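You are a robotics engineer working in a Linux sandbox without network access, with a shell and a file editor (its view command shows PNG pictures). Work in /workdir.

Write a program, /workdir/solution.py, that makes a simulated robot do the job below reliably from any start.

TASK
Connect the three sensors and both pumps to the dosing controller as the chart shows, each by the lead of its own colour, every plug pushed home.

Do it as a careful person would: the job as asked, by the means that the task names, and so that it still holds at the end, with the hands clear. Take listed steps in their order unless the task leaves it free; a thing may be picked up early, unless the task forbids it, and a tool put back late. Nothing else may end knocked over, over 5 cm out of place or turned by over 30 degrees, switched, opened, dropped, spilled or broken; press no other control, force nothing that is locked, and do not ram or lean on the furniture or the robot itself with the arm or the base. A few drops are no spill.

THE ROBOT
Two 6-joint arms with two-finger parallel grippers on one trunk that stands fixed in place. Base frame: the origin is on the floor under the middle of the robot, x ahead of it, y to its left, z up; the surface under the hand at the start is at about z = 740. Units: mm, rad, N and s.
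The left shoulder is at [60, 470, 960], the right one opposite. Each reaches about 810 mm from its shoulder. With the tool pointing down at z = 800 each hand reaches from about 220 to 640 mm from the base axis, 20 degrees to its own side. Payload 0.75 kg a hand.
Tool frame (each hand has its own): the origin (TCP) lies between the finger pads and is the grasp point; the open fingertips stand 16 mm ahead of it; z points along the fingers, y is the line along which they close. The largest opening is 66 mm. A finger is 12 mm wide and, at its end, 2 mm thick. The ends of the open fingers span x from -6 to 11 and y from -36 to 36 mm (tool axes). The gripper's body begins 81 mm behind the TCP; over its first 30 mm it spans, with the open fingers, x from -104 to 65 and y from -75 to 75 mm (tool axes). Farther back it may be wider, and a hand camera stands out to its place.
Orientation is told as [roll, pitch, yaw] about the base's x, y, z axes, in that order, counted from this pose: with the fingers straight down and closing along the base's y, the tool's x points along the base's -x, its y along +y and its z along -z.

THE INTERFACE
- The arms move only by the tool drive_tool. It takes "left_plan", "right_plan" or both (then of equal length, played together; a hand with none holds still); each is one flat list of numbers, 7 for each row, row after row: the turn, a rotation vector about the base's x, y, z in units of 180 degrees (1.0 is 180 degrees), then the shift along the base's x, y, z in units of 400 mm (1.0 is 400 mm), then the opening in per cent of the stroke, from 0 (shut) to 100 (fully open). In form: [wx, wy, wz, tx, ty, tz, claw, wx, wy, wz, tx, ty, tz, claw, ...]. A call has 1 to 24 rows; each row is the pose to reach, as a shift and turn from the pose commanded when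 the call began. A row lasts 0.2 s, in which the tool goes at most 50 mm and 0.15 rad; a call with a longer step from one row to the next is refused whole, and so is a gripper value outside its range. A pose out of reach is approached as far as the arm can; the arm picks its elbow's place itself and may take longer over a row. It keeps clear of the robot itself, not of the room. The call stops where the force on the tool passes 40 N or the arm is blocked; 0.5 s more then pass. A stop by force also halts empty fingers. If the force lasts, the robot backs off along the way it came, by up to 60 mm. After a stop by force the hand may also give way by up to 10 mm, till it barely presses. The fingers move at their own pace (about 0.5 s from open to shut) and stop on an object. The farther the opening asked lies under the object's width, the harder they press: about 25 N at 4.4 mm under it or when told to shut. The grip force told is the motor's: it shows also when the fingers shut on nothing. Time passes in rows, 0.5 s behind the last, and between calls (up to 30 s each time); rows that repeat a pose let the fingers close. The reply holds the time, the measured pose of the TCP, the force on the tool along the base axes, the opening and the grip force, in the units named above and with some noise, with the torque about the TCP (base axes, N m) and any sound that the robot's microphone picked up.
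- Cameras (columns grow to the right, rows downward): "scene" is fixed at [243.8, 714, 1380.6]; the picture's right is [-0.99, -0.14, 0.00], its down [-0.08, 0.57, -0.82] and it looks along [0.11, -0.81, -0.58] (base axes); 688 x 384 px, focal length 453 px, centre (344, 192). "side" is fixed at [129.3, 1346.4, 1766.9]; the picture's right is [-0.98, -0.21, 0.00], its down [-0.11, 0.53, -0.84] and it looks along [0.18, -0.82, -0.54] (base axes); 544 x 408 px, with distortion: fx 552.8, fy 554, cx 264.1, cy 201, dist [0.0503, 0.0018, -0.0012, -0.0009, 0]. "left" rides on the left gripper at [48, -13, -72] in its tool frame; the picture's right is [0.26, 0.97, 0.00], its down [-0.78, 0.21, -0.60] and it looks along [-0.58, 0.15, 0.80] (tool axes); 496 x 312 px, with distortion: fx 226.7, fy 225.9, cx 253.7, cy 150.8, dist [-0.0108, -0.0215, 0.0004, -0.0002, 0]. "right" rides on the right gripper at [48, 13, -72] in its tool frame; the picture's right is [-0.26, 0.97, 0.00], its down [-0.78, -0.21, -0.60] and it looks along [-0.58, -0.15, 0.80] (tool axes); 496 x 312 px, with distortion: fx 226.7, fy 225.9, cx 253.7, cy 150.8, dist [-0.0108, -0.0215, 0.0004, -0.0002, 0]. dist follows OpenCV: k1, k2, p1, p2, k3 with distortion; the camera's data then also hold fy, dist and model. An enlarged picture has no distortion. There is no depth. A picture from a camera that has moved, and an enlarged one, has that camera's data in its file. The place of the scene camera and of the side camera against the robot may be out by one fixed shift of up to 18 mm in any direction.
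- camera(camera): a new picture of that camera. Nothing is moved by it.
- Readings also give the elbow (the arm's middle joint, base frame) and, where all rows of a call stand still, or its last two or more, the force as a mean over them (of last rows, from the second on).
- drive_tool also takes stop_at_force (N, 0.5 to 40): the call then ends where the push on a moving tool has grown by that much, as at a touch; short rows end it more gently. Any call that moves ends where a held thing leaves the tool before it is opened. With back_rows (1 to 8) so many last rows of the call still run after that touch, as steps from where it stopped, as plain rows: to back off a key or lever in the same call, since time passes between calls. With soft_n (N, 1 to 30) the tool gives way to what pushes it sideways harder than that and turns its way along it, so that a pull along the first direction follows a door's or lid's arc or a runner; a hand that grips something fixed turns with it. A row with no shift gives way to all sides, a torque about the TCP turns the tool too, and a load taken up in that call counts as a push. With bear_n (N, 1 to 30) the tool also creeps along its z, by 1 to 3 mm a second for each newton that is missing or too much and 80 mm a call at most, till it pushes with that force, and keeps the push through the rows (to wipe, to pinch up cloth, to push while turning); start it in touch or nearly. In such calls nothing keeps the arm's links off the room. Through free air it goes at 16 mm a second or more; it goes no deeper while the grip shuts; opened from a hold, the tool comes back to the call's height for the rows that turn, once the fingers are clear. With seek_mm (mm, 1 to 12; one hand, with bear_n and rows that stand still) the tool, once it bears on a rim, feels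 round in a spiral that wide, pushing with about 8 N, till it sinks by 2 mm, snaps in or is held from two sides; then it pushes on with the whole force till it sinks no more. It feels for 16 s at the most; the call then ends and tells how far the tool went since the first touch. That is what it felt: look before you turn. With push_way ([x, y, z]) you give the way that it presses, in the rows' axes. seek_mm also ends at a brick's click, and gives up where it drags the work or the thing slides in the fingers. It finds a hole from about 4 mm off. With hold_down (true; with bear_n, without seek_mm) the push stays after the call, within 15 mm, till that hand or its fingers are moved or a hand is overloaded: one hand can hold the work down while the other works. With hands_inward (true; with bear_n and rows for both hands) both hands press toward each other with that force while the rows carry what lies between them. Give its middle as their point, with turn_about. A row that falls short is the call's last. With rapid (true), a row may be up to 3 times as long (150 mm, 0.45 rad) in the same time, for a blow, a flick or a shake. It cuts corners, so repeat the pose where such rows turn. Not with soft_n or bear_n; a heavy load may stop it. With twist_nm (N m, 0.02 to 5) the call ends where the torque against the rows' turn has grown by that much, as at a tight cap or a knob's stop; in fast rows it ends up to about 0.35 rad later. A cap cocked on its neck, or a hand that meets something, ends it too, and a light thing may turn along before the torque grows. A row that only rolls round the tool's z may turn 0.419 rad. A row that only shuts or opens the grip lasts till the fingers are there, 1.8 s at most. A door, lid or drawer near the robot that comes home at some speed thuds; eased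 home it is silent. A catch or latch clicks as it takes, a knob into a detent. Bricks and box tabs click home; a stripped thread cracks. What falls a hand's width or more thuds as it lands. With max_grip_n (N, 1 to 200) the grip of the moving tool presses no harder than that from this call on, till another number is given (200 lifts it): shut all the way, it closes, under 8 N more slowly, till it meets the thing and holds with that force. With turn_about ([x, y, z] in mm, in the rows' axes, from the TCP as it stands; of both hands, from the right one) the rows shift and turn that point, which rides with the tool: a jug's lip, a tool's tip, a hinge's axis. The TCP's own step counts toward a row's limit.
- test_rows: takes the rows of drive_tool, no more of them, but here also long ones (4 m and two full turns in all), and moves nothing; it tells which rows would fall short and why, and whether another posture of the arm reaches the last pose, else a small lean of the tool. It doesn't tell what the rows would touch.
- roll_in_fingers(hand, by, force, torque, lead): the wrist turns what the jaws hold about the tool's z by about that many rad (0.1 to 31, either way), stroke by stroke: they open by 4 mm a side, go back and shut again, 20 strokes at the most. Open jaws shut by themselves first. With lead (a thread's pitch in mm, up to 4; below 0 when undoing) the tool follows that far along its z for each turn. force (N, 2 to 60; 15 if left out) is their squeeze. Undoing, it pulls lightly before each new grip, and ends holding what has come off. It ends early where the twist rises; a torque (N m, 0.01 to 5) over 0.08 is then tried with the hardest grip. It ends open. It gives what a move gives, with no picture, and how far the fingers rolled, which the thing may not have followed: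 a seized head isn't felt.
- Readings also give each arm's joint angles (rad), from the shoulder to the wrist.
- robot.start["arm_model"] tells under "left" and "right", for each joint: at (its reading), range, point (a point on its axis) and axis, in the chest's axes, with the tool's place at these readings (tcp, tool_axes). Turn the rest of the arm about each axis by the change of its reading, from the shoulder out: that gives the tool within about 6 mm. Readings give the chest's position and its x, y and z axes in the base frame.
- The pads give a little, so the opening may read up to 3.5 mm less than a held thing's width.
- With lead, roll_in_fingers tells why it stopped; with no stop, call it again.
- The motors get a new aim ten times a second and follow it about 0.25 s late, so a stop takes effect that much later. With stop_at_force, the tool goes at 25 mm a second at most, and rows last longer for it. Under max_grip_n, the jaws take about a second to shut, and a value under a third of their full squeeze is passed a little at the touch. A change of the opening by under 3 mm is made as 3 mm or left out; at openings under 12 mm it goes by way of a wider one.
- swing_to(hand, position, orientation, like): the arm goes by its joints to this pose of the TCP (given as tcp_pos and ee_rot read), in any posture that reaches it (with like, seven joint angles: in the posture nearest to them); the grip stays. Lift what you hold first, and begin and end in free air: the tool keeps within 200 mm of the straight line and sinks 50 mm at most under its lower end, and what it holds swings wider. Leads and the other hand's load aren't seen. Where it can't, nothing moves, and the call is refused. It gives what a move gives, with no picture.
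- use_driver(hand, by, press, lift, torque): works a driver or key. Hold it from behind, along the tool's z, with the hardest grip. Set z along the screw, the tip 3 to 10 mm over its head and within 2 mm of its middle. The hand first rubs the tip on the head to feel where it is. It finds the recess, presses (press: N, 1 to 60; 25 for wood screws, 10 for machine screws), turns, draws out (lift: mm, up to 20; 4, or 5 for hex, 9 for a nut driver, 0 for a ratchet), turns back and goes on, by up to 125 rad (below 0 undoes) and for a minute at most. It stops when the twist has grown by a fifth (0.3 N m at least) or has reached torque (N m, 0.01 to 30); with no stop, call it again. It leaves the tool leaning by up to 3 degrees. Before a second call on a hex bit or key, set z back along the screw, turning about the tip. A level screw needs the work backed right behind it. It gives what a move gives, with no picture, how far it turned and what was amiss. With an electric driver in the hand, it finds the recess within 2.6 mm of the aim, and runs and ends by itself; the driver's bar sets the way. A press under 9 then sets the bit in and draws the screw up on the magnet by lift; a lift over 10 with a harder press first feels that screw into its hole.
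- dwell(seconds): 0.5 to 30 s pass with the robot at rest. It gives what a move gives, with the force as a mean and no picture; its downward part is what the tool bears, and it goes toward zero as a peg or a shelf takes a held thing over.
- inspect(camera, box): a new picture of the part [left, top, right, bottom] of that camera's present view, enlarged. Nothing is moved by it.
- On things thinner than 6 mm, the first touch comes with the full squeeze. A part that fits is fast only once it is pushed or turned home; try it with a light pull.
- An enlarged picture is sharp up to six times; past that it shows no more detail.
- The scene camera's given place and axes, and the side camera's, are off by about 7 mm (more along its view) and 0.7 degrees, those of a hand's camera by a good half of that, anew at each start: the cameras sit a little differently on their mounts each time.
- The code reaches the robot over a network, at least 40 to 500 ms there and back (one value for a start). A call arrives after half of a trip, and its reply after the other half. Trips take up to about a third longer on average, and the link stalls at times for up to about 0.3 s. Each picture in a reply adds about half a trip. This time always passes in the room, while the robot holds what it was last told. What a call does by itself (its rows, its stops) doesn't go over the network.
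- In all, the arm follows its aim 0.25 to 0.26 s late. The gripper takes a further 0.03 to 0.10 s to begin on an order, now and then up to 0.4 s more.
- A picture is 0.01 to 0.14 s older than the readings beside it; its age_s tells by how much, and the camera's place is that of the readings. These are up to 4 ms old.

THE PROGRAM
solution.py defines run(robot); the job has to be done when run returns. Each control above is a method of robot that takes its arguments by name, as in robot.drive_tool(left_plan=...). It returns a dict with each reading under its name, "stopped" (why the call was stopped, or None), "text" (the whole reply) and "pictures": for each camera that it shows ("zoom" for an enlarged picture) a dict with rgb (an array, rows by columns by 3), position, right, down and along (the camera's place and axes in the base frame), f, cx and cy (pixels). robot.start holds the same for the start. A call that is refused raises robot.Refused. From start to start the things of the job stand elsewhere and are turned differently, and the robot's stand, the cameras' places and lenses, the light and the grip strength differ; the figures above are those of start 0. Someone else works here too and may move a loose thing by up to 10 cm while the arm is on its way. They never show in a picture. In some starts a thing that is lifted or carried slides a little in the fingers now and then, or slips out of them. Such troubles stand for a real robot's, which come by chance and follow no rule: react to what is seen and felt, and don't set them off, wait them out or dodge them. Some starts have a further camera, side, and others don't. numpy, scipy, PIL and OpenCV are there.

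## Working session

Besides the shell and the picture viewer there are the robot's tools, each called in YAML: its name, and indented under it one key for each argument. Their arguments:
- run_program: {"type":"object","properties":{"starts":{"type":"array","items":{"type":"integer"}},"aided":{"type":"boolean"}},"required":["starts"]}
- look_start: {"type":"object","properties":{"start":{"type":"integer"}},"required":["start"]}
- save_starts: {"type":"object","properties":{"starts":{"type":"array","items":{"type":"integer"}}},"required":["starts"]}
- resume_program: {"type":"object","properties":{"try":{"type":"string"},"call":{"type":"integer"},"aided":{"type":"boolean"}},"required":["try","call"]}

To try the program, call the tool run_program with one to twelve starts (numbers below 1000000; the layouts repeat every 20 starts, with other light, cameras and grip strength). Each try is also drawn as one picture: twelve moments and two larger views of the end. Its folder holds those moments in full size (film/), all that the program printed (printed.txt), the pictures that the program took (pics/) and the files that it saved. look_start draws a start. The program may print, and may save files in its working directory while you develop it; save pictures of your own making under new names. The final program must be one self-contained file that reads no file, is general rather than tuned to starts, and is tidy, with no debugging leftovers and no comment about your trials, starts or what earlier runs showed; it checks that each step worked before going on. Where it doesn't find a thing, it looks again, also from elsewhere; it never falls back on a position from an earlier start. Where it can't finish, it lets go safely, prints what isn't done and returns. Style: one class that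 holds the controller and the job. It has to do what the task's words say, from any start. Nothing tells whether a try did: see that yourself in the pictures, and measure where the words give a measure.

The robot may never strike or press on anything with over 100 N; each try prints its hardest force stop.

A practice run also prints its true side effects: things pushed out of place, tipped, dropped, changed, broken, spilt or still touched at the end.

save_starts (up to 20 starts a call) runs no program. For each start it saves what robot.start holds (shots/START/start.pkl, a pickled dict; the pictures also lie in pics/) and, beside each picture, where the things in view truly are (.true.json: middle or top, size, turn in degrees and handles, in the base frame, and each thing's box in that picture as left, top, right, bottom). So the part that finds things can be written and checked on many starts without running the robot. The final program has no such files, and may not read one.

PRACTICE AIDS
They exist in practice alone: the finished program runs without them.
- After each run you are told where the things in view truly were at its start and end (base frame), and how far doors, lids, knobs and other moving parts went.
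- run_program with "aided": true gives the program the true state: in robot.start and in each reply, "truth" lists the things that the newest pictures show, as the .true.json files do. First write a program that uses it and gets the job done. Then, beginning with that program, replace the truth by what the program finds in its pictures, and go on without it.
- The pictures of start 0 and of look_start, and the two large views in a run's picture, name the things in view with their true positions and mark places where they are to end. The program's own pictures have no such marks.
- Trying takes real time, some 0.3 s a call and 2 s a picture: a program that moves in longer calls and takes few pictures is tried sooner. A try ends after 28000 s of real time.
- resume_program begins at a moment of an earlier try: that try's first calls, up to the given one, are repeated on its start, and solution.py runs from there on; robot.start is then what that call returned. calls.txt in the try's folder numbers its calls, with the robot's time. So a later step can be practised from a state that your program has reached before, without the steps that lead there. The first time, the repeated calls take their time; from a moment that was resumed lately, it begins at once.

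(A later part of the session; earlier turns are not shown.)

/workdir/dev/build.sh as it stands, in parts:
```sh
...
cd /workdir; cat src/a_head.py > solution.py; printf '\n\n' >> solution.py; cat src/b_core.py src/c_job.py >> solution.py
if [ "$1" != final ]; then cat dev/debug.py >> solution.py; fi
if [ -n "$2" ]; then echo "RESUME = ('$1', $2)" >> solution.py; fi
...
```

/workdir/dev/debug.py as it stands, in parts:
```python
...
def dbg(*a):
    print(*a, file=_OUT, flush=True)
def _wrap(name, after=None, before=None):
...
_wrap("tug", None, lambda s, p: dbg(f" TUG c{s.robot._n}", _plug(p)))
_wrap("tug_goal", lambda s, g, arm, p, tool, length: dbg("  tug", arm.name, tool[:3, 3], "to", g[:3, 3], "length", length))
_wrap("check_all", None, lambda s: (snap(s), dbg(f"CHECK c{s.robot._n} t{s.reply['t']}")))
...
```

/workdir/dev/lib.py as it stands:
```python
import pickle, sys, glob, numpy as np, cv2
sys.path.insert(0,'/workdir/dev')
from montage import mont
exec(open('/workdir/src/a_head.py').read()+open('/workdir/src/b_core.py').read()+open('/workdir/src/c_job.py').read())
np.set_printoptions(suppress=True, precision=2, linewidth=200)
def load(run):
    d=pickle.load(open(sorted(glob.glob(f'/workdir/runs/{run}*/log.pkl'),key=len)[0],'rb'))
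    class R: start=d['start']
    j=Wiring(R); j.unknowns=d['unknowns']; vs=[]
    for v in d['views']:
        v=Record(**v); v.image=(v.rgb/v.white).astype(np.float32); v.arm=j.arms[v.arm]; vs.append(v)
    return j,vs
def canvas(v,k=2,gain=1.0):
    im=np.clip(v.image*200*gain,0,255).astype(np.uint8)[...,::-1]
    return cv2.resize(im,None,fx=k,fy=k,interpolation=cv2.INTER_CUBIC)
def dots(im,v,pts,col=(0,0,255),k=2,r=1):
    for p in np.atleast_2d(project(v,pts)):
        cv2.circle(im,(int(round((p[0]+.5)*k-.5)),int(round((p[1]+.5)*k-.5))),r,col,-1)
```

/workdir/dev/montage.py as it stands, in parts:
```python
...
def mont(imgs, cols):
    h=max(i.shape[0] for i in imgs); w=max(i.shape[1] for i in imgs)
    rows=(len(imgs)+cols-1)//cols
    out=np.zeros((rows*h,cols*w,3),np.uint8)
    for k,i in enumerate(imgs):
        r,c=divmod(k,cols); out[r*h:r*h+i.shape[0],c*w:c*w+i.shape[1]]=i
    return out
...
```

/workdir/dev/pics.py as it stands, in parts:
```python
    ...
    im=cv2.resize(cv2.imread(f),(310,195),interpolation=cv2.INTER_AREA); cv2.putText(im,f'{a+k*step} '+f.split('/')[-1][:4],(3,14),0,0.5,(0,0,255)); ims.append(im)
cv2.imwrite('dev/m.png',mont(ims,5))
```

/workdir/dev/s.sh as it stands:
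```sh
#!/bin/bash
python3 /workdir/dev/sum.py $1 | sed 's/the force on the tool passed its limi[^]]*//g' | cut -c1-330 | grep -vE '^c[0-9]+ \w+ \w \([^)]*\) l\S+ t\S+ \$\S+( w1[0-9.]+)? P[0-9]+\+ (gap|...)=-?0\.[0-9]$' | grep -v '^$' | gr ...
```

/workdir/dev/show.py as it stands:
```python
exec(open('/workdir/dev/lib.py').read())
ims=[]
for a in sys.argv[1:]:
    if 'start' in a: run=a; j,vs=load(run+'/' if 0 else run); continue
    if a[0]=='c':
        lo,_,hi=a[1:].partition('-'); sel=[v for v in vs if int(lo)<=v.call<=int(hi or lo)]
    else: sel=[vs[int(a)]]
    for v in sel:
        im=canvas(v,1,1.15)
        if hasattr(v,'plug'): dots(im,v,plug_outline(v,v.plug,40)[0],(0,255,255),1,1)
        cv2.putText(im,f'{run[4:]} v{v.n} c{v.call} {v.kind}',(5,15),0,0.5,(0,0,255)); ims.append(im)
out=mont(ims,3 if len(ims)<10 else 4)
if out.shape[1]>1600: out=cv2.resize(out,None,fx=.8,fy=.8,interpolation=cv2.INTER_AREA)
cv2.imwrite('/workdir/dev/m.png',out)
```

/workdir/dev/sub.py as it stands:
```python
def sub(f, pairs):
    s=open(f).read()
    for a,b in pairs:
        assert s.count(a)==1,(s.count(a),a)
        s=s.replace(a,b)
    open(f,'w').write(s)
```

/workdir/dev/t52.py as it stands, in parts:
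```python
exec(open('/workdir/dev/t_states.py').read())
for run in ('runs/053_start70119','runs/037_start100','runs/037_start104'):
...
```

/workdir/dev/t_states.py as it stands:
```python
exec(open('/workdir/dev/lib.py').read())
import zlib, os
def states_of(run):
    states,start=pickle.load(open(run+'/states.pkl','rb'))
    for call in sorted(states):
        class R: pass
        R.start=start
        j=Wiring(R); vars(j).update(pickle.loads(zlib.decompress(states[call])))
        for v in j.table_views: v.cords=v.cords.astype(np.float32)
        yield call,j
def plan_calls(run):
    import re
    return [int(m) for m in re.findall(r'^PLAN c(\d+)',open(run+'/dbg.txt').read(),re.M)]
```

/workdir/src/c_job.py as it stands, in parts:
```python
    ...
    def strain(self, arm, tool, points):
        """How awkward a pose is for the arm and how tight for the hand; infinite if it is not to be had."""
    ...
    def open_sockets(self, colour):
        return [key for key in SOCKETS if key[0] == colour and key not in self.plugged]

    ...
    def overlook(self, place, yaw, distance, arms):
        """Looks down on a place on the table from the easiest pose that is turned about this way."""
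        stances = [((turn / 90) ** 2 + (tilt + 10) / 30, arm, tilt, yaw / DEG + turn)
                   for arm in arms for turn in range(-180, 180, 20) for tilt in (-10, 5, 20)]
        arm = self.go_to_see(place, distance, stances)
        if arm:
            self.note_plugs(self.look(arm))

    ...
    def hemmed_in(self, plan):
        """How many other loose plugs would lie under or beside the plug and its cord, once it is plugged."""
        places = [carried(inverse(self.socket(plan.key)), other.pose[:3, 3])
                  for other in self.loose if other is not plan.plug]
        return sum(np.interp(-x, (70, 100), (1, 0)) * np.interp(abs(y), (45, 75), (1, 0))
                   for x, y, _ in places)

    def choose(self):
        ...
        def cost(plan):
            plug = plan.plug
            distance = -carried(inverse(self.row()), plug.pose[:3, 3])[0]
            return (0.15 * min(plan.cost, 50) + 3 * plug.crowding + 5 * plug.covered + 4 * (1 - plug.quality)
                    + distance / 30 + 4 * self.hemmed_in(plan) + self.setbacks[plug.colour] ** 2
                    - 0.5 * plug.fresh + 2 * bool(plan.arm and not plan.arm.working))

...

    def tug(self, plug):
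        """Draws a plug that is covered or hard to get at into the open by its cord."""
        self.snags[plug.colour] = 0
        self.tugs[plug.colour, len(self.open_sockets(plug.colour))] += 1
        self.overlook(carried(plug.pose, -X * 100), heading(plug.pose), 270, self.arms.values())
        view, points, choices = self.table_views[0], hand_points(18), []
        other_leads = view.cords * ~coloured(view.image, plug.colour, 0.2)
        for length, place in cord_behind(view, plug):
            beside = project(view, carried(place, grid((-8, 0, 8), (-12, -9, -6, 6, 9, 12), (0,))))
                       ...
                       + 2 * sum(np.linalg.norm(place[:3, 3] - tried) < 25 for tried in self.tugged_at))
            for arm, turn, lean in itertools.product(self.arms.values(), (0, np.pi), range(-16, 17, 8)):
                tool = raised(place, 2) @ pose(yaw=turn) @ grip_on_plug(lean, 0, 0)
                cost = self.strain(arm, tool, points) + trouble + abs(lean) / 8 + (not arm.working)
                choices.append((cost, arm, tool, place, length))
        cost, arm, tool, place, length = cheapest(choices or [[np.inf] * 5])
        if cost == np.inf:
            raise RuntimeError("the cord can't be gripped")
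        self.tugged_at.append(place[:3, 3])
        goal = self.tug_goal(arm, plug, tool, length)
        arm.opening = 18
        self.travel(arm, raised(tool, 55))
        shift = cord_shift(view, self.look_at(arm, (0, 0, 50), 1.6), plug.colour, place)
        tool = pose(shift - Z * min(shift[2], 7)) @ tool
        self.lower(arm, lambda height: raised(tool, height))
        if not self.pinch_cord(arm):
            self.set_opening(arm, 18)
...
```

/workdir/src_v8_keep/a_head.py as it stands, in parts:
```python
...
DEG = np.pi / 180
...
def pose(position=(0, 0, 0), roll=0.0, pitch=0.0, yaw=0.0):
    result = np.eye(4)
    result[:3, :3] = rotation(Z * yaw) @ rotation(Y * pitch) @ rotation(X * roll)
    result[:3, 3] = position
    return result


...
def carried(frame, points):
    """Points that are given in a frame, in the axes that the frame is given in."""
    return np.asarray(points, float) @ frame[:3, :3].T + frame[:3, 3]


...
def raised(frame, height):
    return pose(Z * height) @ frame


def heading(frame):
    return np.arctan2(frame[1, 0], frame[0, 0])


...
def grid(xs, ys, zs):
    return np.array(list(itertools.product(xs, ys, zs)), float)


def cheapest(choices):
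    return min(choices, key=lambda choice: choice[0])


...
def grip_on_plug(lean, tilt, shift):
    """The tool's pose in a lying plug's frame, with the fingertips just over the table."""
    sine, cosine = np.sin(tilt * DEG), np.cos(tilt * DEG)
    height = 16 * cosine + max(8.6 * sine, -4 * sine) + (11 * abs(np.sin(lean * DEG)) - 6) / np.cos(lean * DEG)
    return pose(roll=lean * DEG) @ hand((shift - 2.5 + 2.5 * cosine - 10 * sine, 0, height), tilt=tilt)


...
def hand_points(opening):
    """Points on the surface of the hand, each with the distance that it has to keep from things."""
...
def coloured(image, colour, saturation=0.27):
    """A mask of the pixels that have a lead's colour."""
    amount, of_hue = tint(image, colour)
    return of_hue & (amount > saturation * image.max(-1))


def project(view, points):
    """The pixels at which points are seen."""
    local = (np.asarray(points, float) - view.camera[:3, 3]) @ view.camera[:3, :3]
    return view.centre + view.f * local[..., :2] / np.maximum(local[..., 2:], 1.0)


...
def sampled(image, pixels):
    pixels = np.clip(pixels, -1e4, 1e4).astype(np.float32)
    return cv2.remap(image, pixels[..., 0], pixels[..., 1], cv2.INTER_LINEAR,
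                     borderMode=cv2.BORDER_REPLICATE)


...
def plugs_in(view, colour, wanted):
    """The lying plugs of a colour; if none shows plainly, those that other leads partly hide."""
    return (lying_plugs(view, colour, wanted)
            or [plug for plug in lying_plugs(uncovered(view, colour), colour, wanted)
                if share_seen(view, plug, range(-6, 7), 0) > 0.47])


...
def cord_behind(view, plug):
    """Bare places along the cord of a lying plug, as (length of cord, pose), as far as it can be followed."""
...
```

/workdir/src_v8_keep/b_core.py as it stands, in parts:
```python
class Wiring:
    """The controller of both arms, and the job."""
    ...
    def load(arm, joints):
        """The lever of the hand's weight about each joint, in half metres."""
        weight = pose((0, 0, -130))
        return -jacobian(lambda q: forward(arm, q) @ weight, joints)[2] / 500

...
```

```bash
cd /workdir && dev/s.sh 054 | cut -c1-250 | awk '!seen[substr($0,index($0," "))]++' | head -70; grep -E "PLAN|TUG|XX|LAY|CAUGHT|table" runs/054_start6019/dbg.txt | sed 's/bl([^)]*) //g; s/ye([^)]*) //g' | cut -c1-200 | head -90
```

```text
===== 054_start6002
c103 red r (475,-47 h114 c0.0) l-32 t17 $10.0 w15.6 P7+ gap=None
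c293 pud r (332,-58 h122 c0.0) l0 t22 $0.8 P7+ gap=None
CHECK c352 t467.0 red=None red=-0.2 pud=-0.6 rec=-0.8 puc=-0.5 grc=-0.2 yec=-0.2 blc=-0.5 grd=-0.0 yed=0.1 bld=0.1
END plugged 10 setbacks {} calls 376 t 495.7 wall 679 cpu 28
===== 054_start6003
c134 grc l (451,22 h-82 c0.0) l0 t27 $3.8 [!40N] P10+ gap=0.3
c333 yec l (335,84 h-66 c0.0) l-8 t22 $3.4 [!40N] P10+ gap=-0.3
END plugged 10 setbacks {} calls 386 t 488.4 wall 760 cpu 29
===== 054_start6006
c234 pud r (372,-88 h53 c0.8) l0 t17 $0.3 [CAUGHT v59] [TUG c244 pu(372,-87,746 h53 q0.75 c0.7)] [tug right [ 339.2 -132.7  755. ] to [ 369.2 -222.7  755. ] length 56]
c361 puc r (341,-65 h57 c0.0) l0 t22 $4.0 [!40N] P6+ gap=-0.2
END plugged 10 setbacks {} calls 415 t 684.9 wall 907 cpu 31
===== 054_start6008
END plugged 10 setbacks {} calls 390 t 506.5 wall 735 cpu 25
===== 054_start6010
END plugged 10 setbacks {} calls 379 t 533.4 wall 767 cpu 29
===== 054_start6013
c99 grd l (423,8 h-116 c0.0) l32 t27 $10.9 w15.5 P4- [SHED c123] P4- P7+ gap=-0.1
c357 blc N (182,-118 h-107 c0.0) None [TUG c357 bl(182,-118,747 h-107 q1.00 c0.0*)] [tug left [223.1 -21.9 756.4] to [313.1   8.1 756.4] length 104]
END plugged 10 setbacks {'blue': 0.5} calls 431 t 633.1 wall 882 cpu 31
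===== 054_start6016
c163 yec l (352,5 h-98 c0.0) l0 t22 $0.9 P2- [SHED c185] P9+ gap=-0.5
END plugged 10 setbacks {} calls 403 t 501.4 wall 772 cpu 29
===== 054_start6017
c35 red r (432,-55 h123 c0.0) l-32 t17 $9.9 w15.0 P11+ gap=3.3 gap=3.5 [AGAIN c75 red 3.5] [!40N] [!40N] P6- gap=1.9 [AGAIN c96 red 1.9 ANEW] [! c104 t147.0 ['heard: pop']] [SHED c104] P8+
c196 grd l (447,45 h-100 c0.0) l24 t-12 $17.0 w15.1 [LAY c207 grd]
c214 grc l (388,50 h-83 c0.0) l0 t22 $1.4 [!40N] P10+ gap=-0.4
END plugged 10 setbacks {} calls 477 t 691.4 wall 896 cpu 31
===== 054_start6019
c164 puc l (463,95 h92 c0.0) l-16 t17 $7.4 [!40N] P7+ gap=0.5
c264 pud N (502,95 h93 c0.0) None [TUG c264 pu(502,95,746 h93 q1.00 c0.0*)] [XX c267 t389.5 tug: the cord can't be gripped]
c270 pud N (502,95 h93 c0.0) None [TUG c270 pu(502,95,746 h93 q1.00 c0.0*)] [XX c273 t404.4 tug: the cord can't be gripped]
c349 pud N (502,95 h93 c0.0) None [TUG c349 pu(502,95,746 h93 q1.00 c0.0*)] [XX c352 t517.1 tug: the cord can't be gripped]
c355 pud N (502,96 h93 c0.0) None [TUG c355 pu(502,96,746 h93 q0.97 c0.0*)] [XX c358 t530.9 tug: the cord can't be gripped]
c361 pud N (502,95 h93 c0.0) None [TUG c361 pu(502,95,746 h93 q1.00 c0.0*)] [XX c364 t544.8 tug: the cord can't be gripped]
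c367 pud N (502,95 h93 c0.0) None [TUG c367 pu(502,95,746 h93 q1.00 c0.0*)] [XX c370 t558.8 tug: the cord can't be gripped]
c373 pud N (502,95 h93 c0.0) None [TUG c373 pu(502,95,746 h93 q1.00 c0.0*)] [XX c376 t572.9 tug: the cord can't be gripped]
c379 pud N (502,95 h93 c0.0) None [TUG c379 pu(502,95,746 h93 q0.99 c0.0*)] [XX c382 t586.8 tug: the cord can't be gripped]
c385 pud N (502,95 h93 c0.0) None [TUG c385 pu(502,95,746 h93 q1.00 c0.0*)] [XX c388 t600.7 tug: the cord can't be gripped]
c391 pud N (502,95 h93 c0.0) None [TUG c391 pu(502,95,746 h93 q1.00 c0.0*)] [XX c394 t614.6 tug: the cord can't be gripped]
c397 pud N (502,95 h93 c0.0) None [TUG c397 pu(502,95,746 h93 q1.00 c0.0*)] [XX c400 t628.5 tug: the cord can't be gripped]
c403 pud N (502,96 h94 c0.0) None [TUG c403 pu(502,96,746 h94 q1.00 c0.0*)] [XX c406 t642.7 tug: the cord can't be gripped]
c409 pud N (502,96 h92 c0.0) None [TUG c409 pu(502,96,746 h92 q1.00 c0.0*)] [XX c412 t656.6 tug: the cord can't be gripped]
c415 pud N (502,96 h93 c0.0) None [TUG c415 pu(502,96,746 h93 q1.00 c0.0*)] [XX c418 t670.5 tug: the cord can't be gripped]
c421 pud N (502,95 h93 c0.0) None [TUG c421 pu(502,95,746 h93 q1.00 c0.0*)] [XX c424 t684.4 tug: the cord can't be gripped]
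c427 pud N (502,95 h92 c0.0) None [TUG c427 pu(502,95,746 h92 q0.99 c0.0*)] [XX c430 t698.2 tug: the cord can't be gripped]
c433 pud N (502,95 h93 c0.0) None [TUG c433 pu(502,95,746 h93 q1.00 c0.0*)] [XX c436 t712.2 tug: the cord can't be gripped]
c439 pud N (502,95 h93 c0.0) None [TUG c439 pu(502,95,746 h93 q1.00 c0.0*)] [XX c442 t726.1 tug: the cord can't be gripped]
c445 pud N (502,95 h93 c0.0) None [TUG c445 pu(502,95,746 h93 q1.00 c0.0*)] [XX c448 t739.9 tug: the cord can't be gripped]
c451 pud N (502,95 h93 c0.0) None [TUG c451 pu(502,95,746 h93 q1.00 c0.0*)] [XX c454 t753.9 tug: the cord can't be gripped]
c457 pud N (502,95 h93 c0.0) None [TUG c457 pu(502,95,746 h93 q1.00 c0.0*)] [XX c460 t767.8 tug: the cord can't be gripped]
c463 pud N (502,95 h93 c0.0) None [TUG c463 pu(502,95,746 h93 q1.00 c0.0*)] [XX c466 t781.5 tug: the cord can't be gripped]
c469 pud N (502,95 h93 c0.0) None [TUG c469 pu(502,95,746 h93 q0.99 c0.0*)] [tug left [445.3  35.9 756.4] to [325.3  35.9 756.4] length 104]
c493 pud r (418,69 h52 c0.0) l0 t27 $1.9 P6+ gap=1.2 gap=1.1 [AGAIN c525 pud 1.1] gap=0.9
CHECK c539 t896.9 red=-0.6 pud=1.0 rec=-0.7 puc=0.2 grc=-0.1 yec=-0.1 blc=-0.3 grd=0.1 yed=0.1 bld=0.1
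END plugged 10 setbacks {'purple': 33.5} calls 561 t 924.4 wall 1074 cpu 42
===== 054_start6039
c33 red r (499,29 h97 c0.0) l-32 t17 $9.0 w15.3 P6- [SHED c63] [!40N] P15- [XX c101 t129.5 insert: the plug has turned too far in the fingers] [LAY c102 red]
c337 pud N (501,98 h94 c0.0) None [TUG c337 pu(501,98,746 h94 q0.99 c0.0*)] [XX c340 t455.1 tug: the cord can't be gripped]
c343 pud l (501,99 h93 c0.0) l-32 t22 $23.3 w15.8 [CAUGHT v77] [TUG c354 pu(499,97,747 h93 q0.97 c0.1)] [XX c357 t485.0 tug: the cord can't be gripped]
c425 pud N (502,97 h93 c0.0) None [TUG c425 pu(502,97,746 h93 q0.99 c0.0*)] [XX c428 t580.6 tug: the cord can't be gripped]
c431 pud N (502,97 h93 c0.0) None [TUG c431 pu(502,97,746 h93 q0.99 c0.0*)] [XX c434 t594.0 tug: the cord can't be gripped]
c437 pud N (502,97 h93 c0.0) None [TUG c437 pu(502,97,746 h93 q0.99 c0.0*)] [XX c440 t607.3 tug: the cord can't be gripped]
c443 pud N (502,97 h93 c0.0) None [TUG c443 pu(502,97,746 h93 q0.97 c0.0*)] [tug right [344.3 -13.9 755. ] to [254.3 -43.9 755. ] length 216] [! c456 t635.4 ['heard: pop']]
CHECK c493 t689.8 red=-0.6 pud=-0.5 rec=-0.7 puc=inf grc=-0.5 yec=-0.4 blc=-0.4 grd=-0.1 yed=-0.1 bld=-0.1
c517 puc r (452,-25 h66 c0.0) l-8 t27 $3.1 P8+ puc=0.7 puc=0.2
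END plugged 10 setbacks {'red': 1, 'purple': 7.5} calls 569 t 781.2 wall 1064 cpu 39
===== 054_start6059
c231 grc l (438,175 h-90 c0.0) l0 t27 $1.2 [!40N] P10+ gap=-0.5
  table v7 gr(437,166,747 h-91 q1.00 c0.3*) gr(477,165,747 h-91 q0.99 c0.0*) pu(457,85,747 h92 q0.96 c0.0*) pu(497,86,747 h92 q0.49 c0.0C*) re(457,13,746 h96 q0.95 c0.0) re(493,17,747 h123 q0.51 c0.0)
  table v14 gr(437,166,747 h-91 q1.00 c0.3*) gr(477,165,747 h-91 q0.99 c0.0*) pu(457,85,747 h92 q0.96 c0.0*) pu(497,86,747 h92 q0.49 c0.0C*) re(501,28,747 h96 q0.99 c0.0*) re(461,25,747 h97 q0.96 c0.0
PLAN c33 t45.2 red right re(501,28,747 h96 q0.99 c0.0*) lean -32 tilt 17 cost 9.6
  table v21 gr(437,166,747 h-91 q1.00 c0.3) gr(482,175,747 h86 q0.74 c0.0) pu(503,98,746 h91 q1.00 c0.0) pu(462,96,746 h91 q0.90 c0.0) re(467,5,746 h92 q0.97 c0.0*)
PLAN c64 t88.8 rec right re(467,5,746 h92 q0.97 c0.0*) lean -16 tilt 27 cost 2.9
  table v28 gr(481,174,746 h-91 q1.00 c0.0*) gr(441,173,746 h-91 q0.95 c0.6*) pu(503,98,746 h91 q1.00 c0.0) pu(462,96,746 h91 q0.90 c0.0)
PLAN c97 t136.3 grd left gr(481,174,746 h-91 q1.00 c0.0*) lean 16 tilt 17 cost 5.0
  table v35 gr(441,174,747 h-92 q0.96 c0.7) pu(502,96,745 h93 q1.00 c0.0*) pu(461,93,745 h93 q0.96 c0.0*)
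PLAN c131 t187.1 yed left lean 0 tilt 22 cost 0.8
  table v42 gr(441,174,747 h-92 q0.96 c0.7) pu(463,95,745 h92 q0.97 c0.0*) pu(503,96,746 h92 q0.71 c0.0)
PLAN c164 t239.9 puc left pu(463,95,745 h92 q0.97 c0.0*) lean -16 tilt 17 cost 7.4
  table v49 gr(441,172,747 h-90 q1.00 c0.0*) pu(503,96,746 h92 q0.71 c0.0)
PLAN c196 t290.0 bld left lean 0 tilt 22 cost 1.0
  table v56 gr(440,173,747 h-90 q1.00 c0.0*) pu(503,96,746 h92 q0.71 c0.0)
PLAN c229 t334.5 grc left gr(440,173,747 h-90 q1.00 c0.0*) lean 0 tilt 27 cost 1.3
  table v63 pu(502,95,746 h93 q1.00 c0.0*)
PLAN c264 t382.4 pud None pu(502,95,746 h93 q1.00 c0.0*) None
 TUG c264 pu(502,95,746 h93 q1.00 c0.0*)
  table v64 pu(502,95,746 h93 q1.00 c0.0*)
XX c267 t389.5 tug: the cord can't be gripped
  table v65 pu(502,95,746 h93 q1.00 c0.0*)
PLAN c270 t397.0 pud None pu(502,95,746 h93 q1.00 c0.0*) None
 TUG c270 pu(502,95,746 h93 q1.00 c0.0*)
  table v66 pu(502,95,746 h93 q1.00 c0.0*)
XX c273 t404.4 tug: the cord can't be gripped
  table v67 pu(501,94,747 h94 q0.97 c0.0*)
PLAN c276 t411.2 yec left lean 0 tilt 22 cost 0.9
  table v74 pu(501,94,747 h94 q0.97 c0.0)
PLAN c313 t462.8 blc left lean -8 tilt 22 cost 0.5
  table v81 pu(502,95,746 h93 q1.00 c0.0*)
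PLAN c349 t510.2 pud None pu(502,95,746 h93 q1.00 c0.0*) None
 TUG c349 pu(502,95,746 h93 q1.00 c0.0*)
  table v82 pu(502,95,746 h93 q1.00 c0.0*)
XX c352 t517.1 tug: the cord can't be gripped
  table v83 pu(502,96,746 h93 q0.97 c0.0*)
PLAN c355 t524.0 pud None pu(502,96,746 h93 q0.97 c0.0*) None
 TUG c355 pu(502,96,746 h93 q0.97 c0.0*)
  table v84 pu(502,96,746 h93 q0.97 c0.0*)
XX c358 t530.9 tug: the cord can't be gripped
  table v85 pu(502,95,746 h93 q1.00 c0.0*)
PLAN c361 t537.9 pud None pu(502,95,746 h93 q1.00 c0.0*) None
 TUG c361 pu(502,95,746 h93 q1.00 c0.0*)
  table v86 pu(502,95,746 h93 q1.00 c0.0*)
XX c364 t544.8 tug: the cord can't be gripped
  table v87 pu(502,95,746 h93 q1.00 c0.0*)
PLAN c367 t551.8 pud None pu(502,95,746 h93 q1.00 c0.0*) None
 TUG c367 pu(502,95,746 h93 q1.00 c0.0*)
  table v88 pu(502,95,746 h93 q1.00 c0.0*)
XX c370 t558.8 tug: the cord can't be gripped
  table v89 pu(502,95,746 h93 q1.00 c0.0*)
PLAN c373 t566.0 pud None pu(502,95,746 h93 q1.00 c0.0*) None
 TUG c373 pu(502,95,746 h93 q1.00 c0.0*)
  table v90 pu(502,95,746 h93 q1.00 c0.0*)
XX c376 t572.9 tug: the cord can't be gripped
  table v91 pu(502,95,746 h93 q0.99 c0.0*)
PLAN c379 t580.0 pud None pu(502,95,746 h93 q0.99 c0.0*) None
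 TUG c379 pu(502,95,746 h93 q0.99 c0.0*)
  table v92 pu(502,95,746 h93 q0.99 c0.0*)
XX c382 t586.8 tug: the cord can't be gripped
  table v93 pu(502,95,746 h93 q1.00 c0.0*)
PLAN c385 t593.8 pud None pu(502,95,746 h93 q1.00 c0.0*) None
 TUG c385 pu(502,95,746 h93 q1.00 c0.0*)
  table v94 pu(502,95,746 h93 q1.00 c0.0*)
XX c388 t600.7 tug: the cord can't be gripped
  table v95 pu(502,95,746 h93 q1.00 c0.0*)
PLAN c391 t607.7 pud None pu(502,95,746 h93 q1.00 c0.0*) None
 TUG c391 pu(502,95,746 h93 q1.00 c0.0*)
  table v96 pu(502,95,746 h93 q1.00 c0.0*)
XX c394 t614.6 tug: the cord can't be gripped
  table v97 pu(502,95,746 h93 q1.00 c0.0*)
PLAN c397 t621.6 pud None pu(502,95,746 h93 q1.00 c0.0*) None
 TUG c397 pu(502,95,746 h93 q1.00 c0.0*)
  table v98 pu(502,95,746 h93 q1.00 c0.0*)
XX c400 t628.5 tug: the cord can't be gripped
  table v99 pu(502,96,746 h94 q1.00 c0.0*)
PLAN c403 t635.5 pud None pu(502,96,746 h94 q1.00 c0.0*) None
 TUG c403 pu(502,96,746 h94 q1.00 c0.0*)
  table v100 pu(502,96,746 h94 q1.00 c0.0*)
XX c406 t642.7 tug: the cord can't be gripped
  table v101 pu(502,96,746 h92 q1.00 c0.0*)
PLAN c409 t649.7 pud None pu(502,96,746 h92 q1.00 c0.0*) None
 TUG c409 pu(502,96,746 h92 q1.00 c0.0*)
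  table v102 pu(502,96,746 h92 q1.00 c0.0*)
XX c412 t656.6 tug: the cord can't be gripped
  table v103 pu(502,96,746 h93 q1.00 c0.0*)
PLAN c415 t663.6 pud None pu(502,96,746 h93 q1.00 c0.0*) None
 TUG c415 pu(502,96,746 h93 q1.00 c0.0*)
  table v104 pu(502,96,746 h93 q1.00 c0.0*)
XX c418 t670.5 tug: the cord can't be gripped
  table v105 pu(502,95,746 h93 q1.00 c0.0*)
```

```bash
cd /workdir && cat > dev/t53.py <<'E'
exec(open('/workdir/dev/t_states.py').read())
ims=[]
for run,ns in (('054_start6019',(14,35,64,66,84,100)),('054_start6039',(74,78,95))):
    j,vs=load(run)
    for n in ns:
        v=vs[n]; im=canvas(v,1); cv2.putText(im,f'{run[-4:]} v{n} {v.kind}',(3,14),0,0.5,(0,0,255))
        for p in plugs_in(v,'purple',lambda pl:np.linalg.norm(pl-[502,95,746])<20):
            for l,pl in cord_behind(v,p): dots(im,v,pl[:3,3],(0,255,0),1,2)
        ims.append(im)
cv2.imwrite('dev/m.png',mont(ims,3))
E
python3 dev/t53.py
```

```text
(no output)
```

View /workdir/dev/m.png

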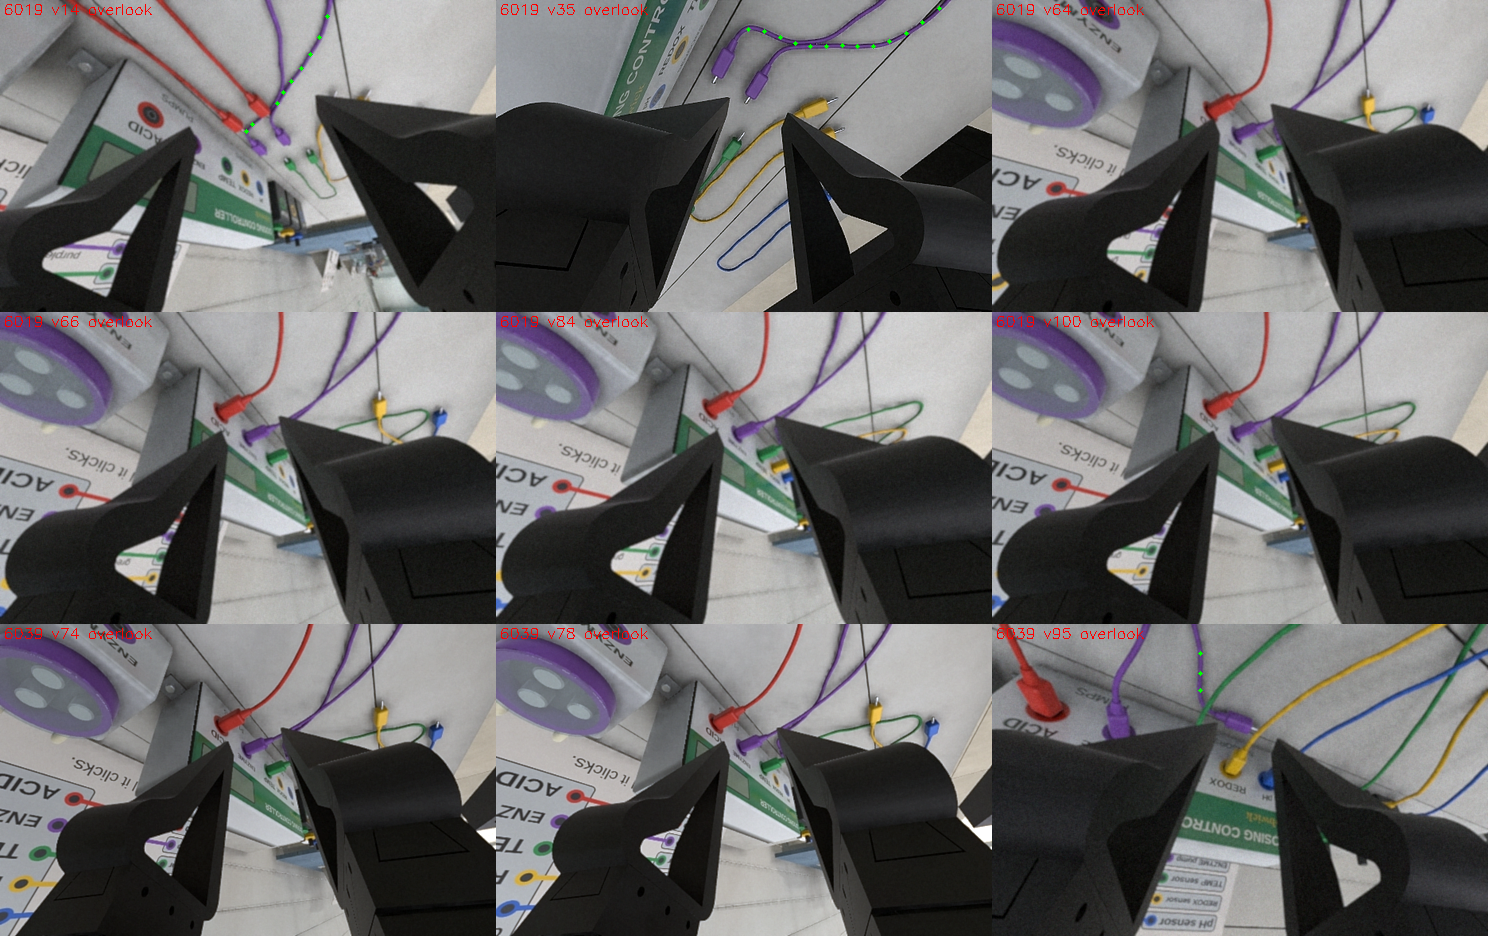

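```bash
cd /workdir && python3 - <<'E'
exec(open('dev/sub.py').read())
s=open('src/c_job.py').read()
a=s.index('    def tug(self, plug):'); b=s.index('        self.tugged_at.append(place[:3, 3])')
new='''    def cord_grips(self, view, plug):
        """The ways to grip a plug's cord where a view shows it bare."""
        points = hand_points(18)
        other_leads = view.cords * ~coloured(view.image, plug.colour, 0.2)
        for length, place in cord_behind(view, plug):
            beside = project(view, carried(place, grid((-8, 0, 8), (-12, -9, -6, 6, 9, 12), (0,))))
            around = project(view, carried(place, grid(range(-24, 13, 3), range(-21, 22, 3), (0,))))
            trouble = (20 * sampled(view.cords, beside[None]).mean()
                       + 20 * sampled(other_leads, around[None]).mean() + length / 40
                       + 2 * sum(np.linalg.norm(place[:3, 3] - tried) < 25 for tried in self.tugged_at))
            for arm, turn, lean in itertools.product(self.arms.values(), (0, np.pi), range(-16, 17, 8)):
                tool = raised(place, 2) @ pose(yaw=turn) @ grip_on_plug(lean, 0, 0)
                cost = self.strain(arm, tool, points) + trouble + abs(lean) / 8 + (not arm.working)
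                yield cost, arm, tool, place, length, view

    def best_cord_grip(self, plug):
        """Looks at a plug's cord, from further sides if need be, for the best way to grip it."""
        choices = [(np.inf,)]
        for behind, turn in ((55, 0), (30, 90), (30, -90), (110, 0)):
            place = carried(plug.pose, -X * behind)
            self.overlook(place, heading(plug.pose) + turn * DEG, 270, self.arms.values())
            choices += self.cord_grips(self.table_views[0], plug)
            if cheapest(choices)[0] < 8:
                break
        cost, *grip = cheapest(choices)
        if cost == np.inf:
            raise RuntimeError("the cord can't be gripped")
        return grip

    def tug(self, plug):
        """Draws a plug that is covered or hard to get at into the open by its cord."""
        self.snags[plug.colour] = 0
        self.tugs[plug.colour, len(self.open_sockets(plug.colour))] += 1
        arm, tool, place, length, view = self.best_cord_grip(plug)
'''
open('src/c_job.py','w').write(s[:a]+new+s[b:])
sub('src/c_job.py',[('4 * self.hemmed_in(plan)','6 * self.hemmed_in(plan)')])
sub('dev/debug.py',[('_wrap("tug_goal"','''_old_grips = Wiring.cord_grips
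def _grips(s, view, plug):
    r = list(_old_grips(s, view, plug)); b = cheapest(r + [(np.inf, None, None, np.eye(4), 0)])
    dbg(f"  cord grips v{view.n}", len(r) // 20, "best", round(b[0], 1), b[3][:3, 3], b[4]); return r
Wiring.cord_grips = _grips
_wrap("tug_goal"''')])
E
awk 'length>112' src/*.py; grep -n "CORD_LENGTH" src/*.py; grep -nE "^c?2(5[0-9]|6[0-9])\b" runs/054_start6019/calls.txt | head -20 | cut -c1-100; python3 -c "
import pickle; s,_=pickle.load(open('runs/054_start6019/states.pkl','rb')); print(sorted(s))
s,_=pickle.load(open('runs/054_start6039/states.pkl','rb')); print(sorted(s))"
```

```text
src/a_head.py:37:CORD_LENGTH, CORD_WIDTH = 460.0, 5.0
src/c_job.py:420:        return all(np.linalg.norm(place[:3, 3] - carried(self.socket(key), -X * 40)) < CORD_LENGTH - length
250:250 365.0 s drive_tool
251:251 366.1 s drive_tool
252:252 367.4 s drive_tool
253:253 368.5 s drive_tool
254:254 371.6 s drive_tool
255:255 372.7 s drive_tool
256:256 374.4 s drive_tool
257:257 375.7 s drive_tool
258:258 377.0 s drive_tool
259:259 378.5 s drive_tool
260:260 380.2 s drive_tool
261:261 380.4 s inspect
262:262 382.4 s drive_tool
263:263 382.6 s inspect
264:264 386.4 s drive_tool
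265:265 389.5 s drive_tool
266:266 389.7 s inspect
267:267 393.7 s drive_tool
268:268 397.0 s drive_tool
269:269 397.2 s inspect
[31, 45, 62, 77, 94, 110, 129, 143, 161, 176, 194, 207, 227, 239, 262, 267, 273, 287, 311, 325, 347, 352, 358, 364, 370, 376, 382, 388, 394, 400, 406, 412, 418, 424, 430, 436, 442, 448, 454, 460, 466, 485, 503, 539]
[31, 45, 107, 119, 138, 150, 171, 185, 205, 217, 235, 250, 268, 281, 301, 314, 335, 340, 357, 370, 392, 404, 423, 428, 434, 440, 458, 471, 493, 514, 526, 547]
```

```bash
cd /workdir && sed -i 's/^CORD_LENGTH, CORD_WIDTH = 460.0, 5.0/CORD_LENGTH, CORD_WIDTH = 430.0, 5.0/' src/a_head.py && grep -E "^34[4-7] " runs/054_start6019/calls.txt; dev/build.sh 054_start6019 347; tail -2 solution.py
```

```text
344 506.0 s drive_tool
345 508.1 s drive_tool
346 508.3 s inspect
347 510.2 s drive_tool
    finally: vars(job).pop("prepare", 0); save(job)
RESUME = ('054_start6019', 347)
```

resume_program:
  try: "054_start6019"
  call: 345

```text
start 6019: the program ran to its end; ended at 862 s after 226 calls; force stops 1, the hardest at 40 N; side effects: none; picture: runs/055_start6019/film.png
truly, at the start (base frame, mm): blue lead middle [303.0, 308.0, 743.0]; blue plug middle [282.0, 170.0, 747.0], turned -117.0 degrees; blue plug middle [322.0, 170.0, 747.0], turned -88.0 degrees; yellow lead middle [405.0, 217.0, 743.0]; yellow plug middle [355.0, 96.0, 747.0], turned -82.0 degrees; yellow plug middle [389.0, 76.0, 747.0], turned 74.0 degrees; green lead middle [458.0, 312.0, 743.0]; green plug middle [438.0, 174.0, 747.0], turned -102.0 degrees; green plug middle [478.0, 174.0, 747.0], turned -83.0 degrees; purple lead middle [416.0, -8.0, 743.0]; purple plug middle [459.0, 96.0, 747.0], turned 25.0 degrees; purple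 plug middle [499.0, 98.0, 747.0], turned 17.0 degrees; red lead middle [497.0, -107.0, 743.0]; red plug middle [460.0, 25.0, 747.0], turned 168.0 degrees; red plug middle [500.0, 31.0, 747.0], turned -134.0 degrees
truly, at the end (base frame, mm): blue lead middle [393.0, 263.0, 762.0]; blue plug middle [518.0, 150.0, 785.0], turned 61.0 degrees; blue plug middle [518.0, 375.0, 785.0], turned -89.0 degrees; yellow lead middle [399.0, 202.0, 764.0]; yellow plug middle [518.0, 105.0, 785.0], turned -66.0 degrees; yellow plug middle [518.0, 312.0, 785.0], turned 78.0 degrees; green lead middle [392.0, 154.0, 758.0]; green plug middle [518.0, 60.0, 785.0], turned 89.0 degrees; green plug middle [518.0, 249.0, 785.0], turned 113.0 degrees; purple lead middle [500.0, -77.0, 785.0]; purple plug middle [516.0, -160.0, 785.0], turned 129.0 degrees; purple plug middle [516.0, 0.0, 785.0], turned 90.0 degrees; red lead middle [478.0, -176.0, 761.0]; red plug middle [516.0, -50.0, 785.0], turned 88.0 degrees; red plug middle [516.0, -255.0, 785.0], turned -101.0 degrees
connect: the plug can't be made out between the fingers
all ten plugs are home
```

```bash
cd /workdir; grep -E "PLAN|TUG|XX|LAY|CAUGHT|table|cord|tug|HOME|INSERT|!!|AGAIN|PUSH|jaws" runs/055_start6019/dbg.txt | cut -c1-170 | head -70; python3 dev/show.py 055_start6019 0-19 2>&1 | tail -2
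```

```text
  table v0 pu(502,95,746 h93 q0.99 c0.0*)
PLAN c3 t509.8 pud None pu(502,95,746 h93 q0.99 c0.0*) None
 TUG c3 pu(502,95,746 h93 q0.99 c0.0*)
  table v1
  cord grips v1 7 best 5.2 [452.1  39.4 743. ] 88
  tug left [451.5  40.9 756.4] to [331.5  70.9 756.4] length 88
  cord shift v2 [-1.3 -0.9  3. ]
  jaws 1.4 -> 3.3 9.5
  !! c16 t538.1 ['heard: pop']
  jaws 30 -> 30.0 0.0
  table v3
  table v4
  table v5 pu(502,91,747 h93 q0.71 c0.0*)
PLAN c26 t559.5 pud None pu(502,91,747 h93 q0.71 c0.0*) None
 TUG c26 pu(502,91,747 h93 q0.71 c0.0*)
  table v6 pu(502,91,747 h93 q0.71 c0.0*)
  cord grips v6 8 best 6.5 [406.   -7.1 743. ] 152
  tug right [406.   -7.1 755. ] to [286.   -7.1 755. ] length 152
  cord shift v7 [-0.9 -2.3  6. ]
  jaws 1.4 -> 3.3 9.8
  jaws 30 -> 30.3 0.0
  table v8
  table v9 pu(394,4,746 h138 q0.84 c0.0*)
PLAN c46 t599.8 pud right pu(394,4,746 h138 q0.84 c0.0*) lean -8 tilt 22 cost 1.8
  jaws 0 -> 14.4 32.7
 INSERT c56 pud roll 0
  !! c57 t619.3 ['heard: pop']
  PUSH False
XX c74 t640.8 measure_held: the plug can't be made out between the fingers
 LAY c75 pud
  jaws 30 -> 30.0 0.0
  table v16 pu(384,-206,745 h101 q0.97 c0.0*)
PLAN c82 t656.3 pud right pu(384,-206,745 h101 q0.97 c0.0*) lean 0 tilt 32 cost 1.5
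  jaws 0 -> 12.9 32.4
 INSERT c92 pud roll 0
  !! c104 t689.6 ['heard: snap']
  PUSH True
  jaws 30 -> 30.0 0.1
 HOME v21 pud -0.1 q0.82 ring 16 [0.  0.1 0.1] [ 1.1 -0.2  0.1]
 HOME v22 red -0.6 q0.72 ring 18 [ 0.6  0.  -0.2] [-1.   0.6  0.2]
 HOME v23 pud -0.1 q0.75 ring 18 [0.1 0.  0.1] [ 2.3 -0.   0.3]
 HOME v24 rec -0.3 q0.83 ring 16 [0.2 0.1 0.1] [-0.9  0.2  0.2]
 HOME v25 puc inf q0.07 ring 48 [-13.8  -4.9  -3. ] [33.2 -2.2  9.6]
 HOME v26 grc inf q0.13 ring 48 [6.7 1.8 0.5] [-2.3  1.8 -9.5]
 HOME v27 yec -0.1 q0.74 ring 28 [-0.2  0.2  0.1] [-1.   0.  -0.3]
 HOME v28 blc -0.2 q0.81 ring 23 [ 0.2  0.1 -0.1] [-1.4  0.3 -0.2]
 HOME v29 grd 0.1 q0.93 ring 28 [ 0.   0.1 -0.1] [-1.7  0.3  0.2]
 HOME v30 yed 0.2 q0.95 ring 28 [-0.1 -0.1 -0. ] [-1.5  0.1  0.3]
 HOME v31 bld 0.1 q0.99 ring 29 [ 0.  -0.2 -0.1] [1.5 0.3 0.5]
  table v32 gr(408,79,746 h-12 q0.90 c0.0)
  table v33 gr(409,76,746 h-4 q1.00 c0.0*)
PLAN c136 t735.0 grc left gr(409,76,746 h-4 q1.00 c0.0*) lean 0 tilt 27 cost 1.3
  jaws 0 -> 12.9 33.2
 INSERT c146 grc roll -10
  !! c163 t769.9 ['heard: snap']
  PUSH True
  jaws 30 -> 30.0 0.1
 HOME v39 grc -0.1 q0.89 ring 22 [ 0.1 -0.  -0. ] [ 1.  -0.3  0. ]
  table v40
  table v41 pu(459,-197,745 h-18 q0.96 c0.0*)
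PLAN c174 t786.6 puc right pu(459,-197,745 h-18 q0.96 c0.0*) lean 0 tilt 27 cost 2.4
  jaws 0 -> 12.9 32.6
 INSERT c183 puc roll 20
  !! c199 t825.1 ['heard: snap']
  PUSH True
  jaws 30 -> 29.6 0.1
 HOME v46 puc -0.6 q0.85 ring 20 [ 0.6  0.2 -0.3] [-1.2  0.1 -0.4]
 HOME v47 red -0.5 q0.70 ring 17 [ 0.6  0.  -0.2] [-0.8  0.5  0.3]
 HOME v48 pud 0.2 q0.80 ring 18 [-0.2  0.1  0.2] [-0.9 -0.4  0.1]
 HOME v49 rec -0.5 q0.86 ring 15 [ 0.6 -0.  -0. ] [ 0.6  0.5 -0.3]
                  ~~~^^^
ValueError: invalid literal for int() with base 10: '0-19'
```

View /workdir/dev/m.png

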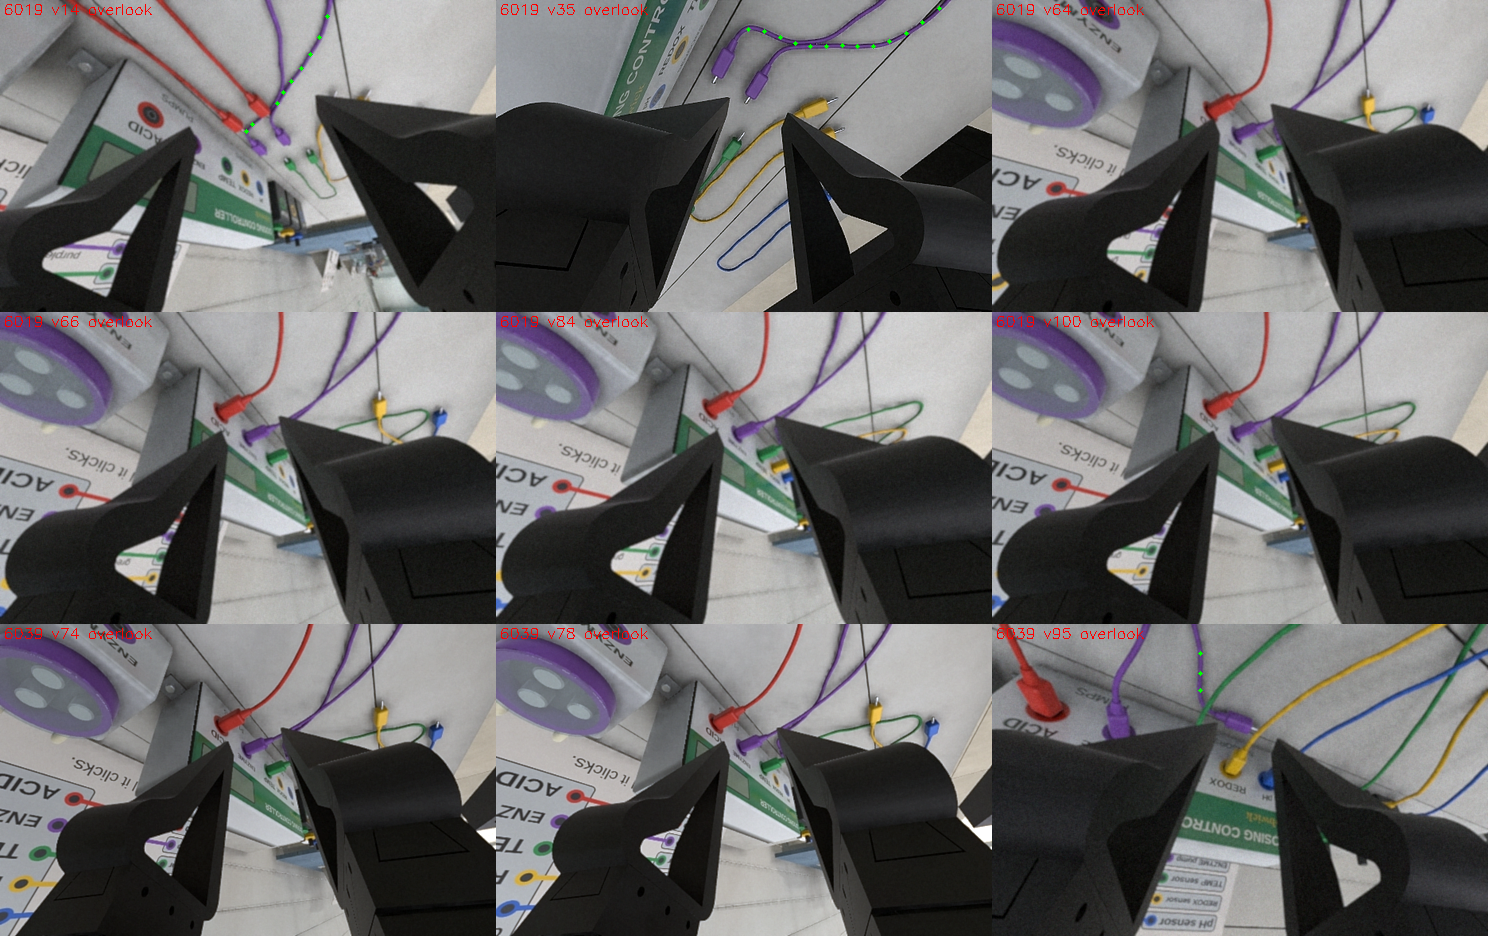

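```bash
cd /workdir && python3 dev/show.py 055_start6019 c1-80 2>&1 | tail -2
```

```text
(no output)
```

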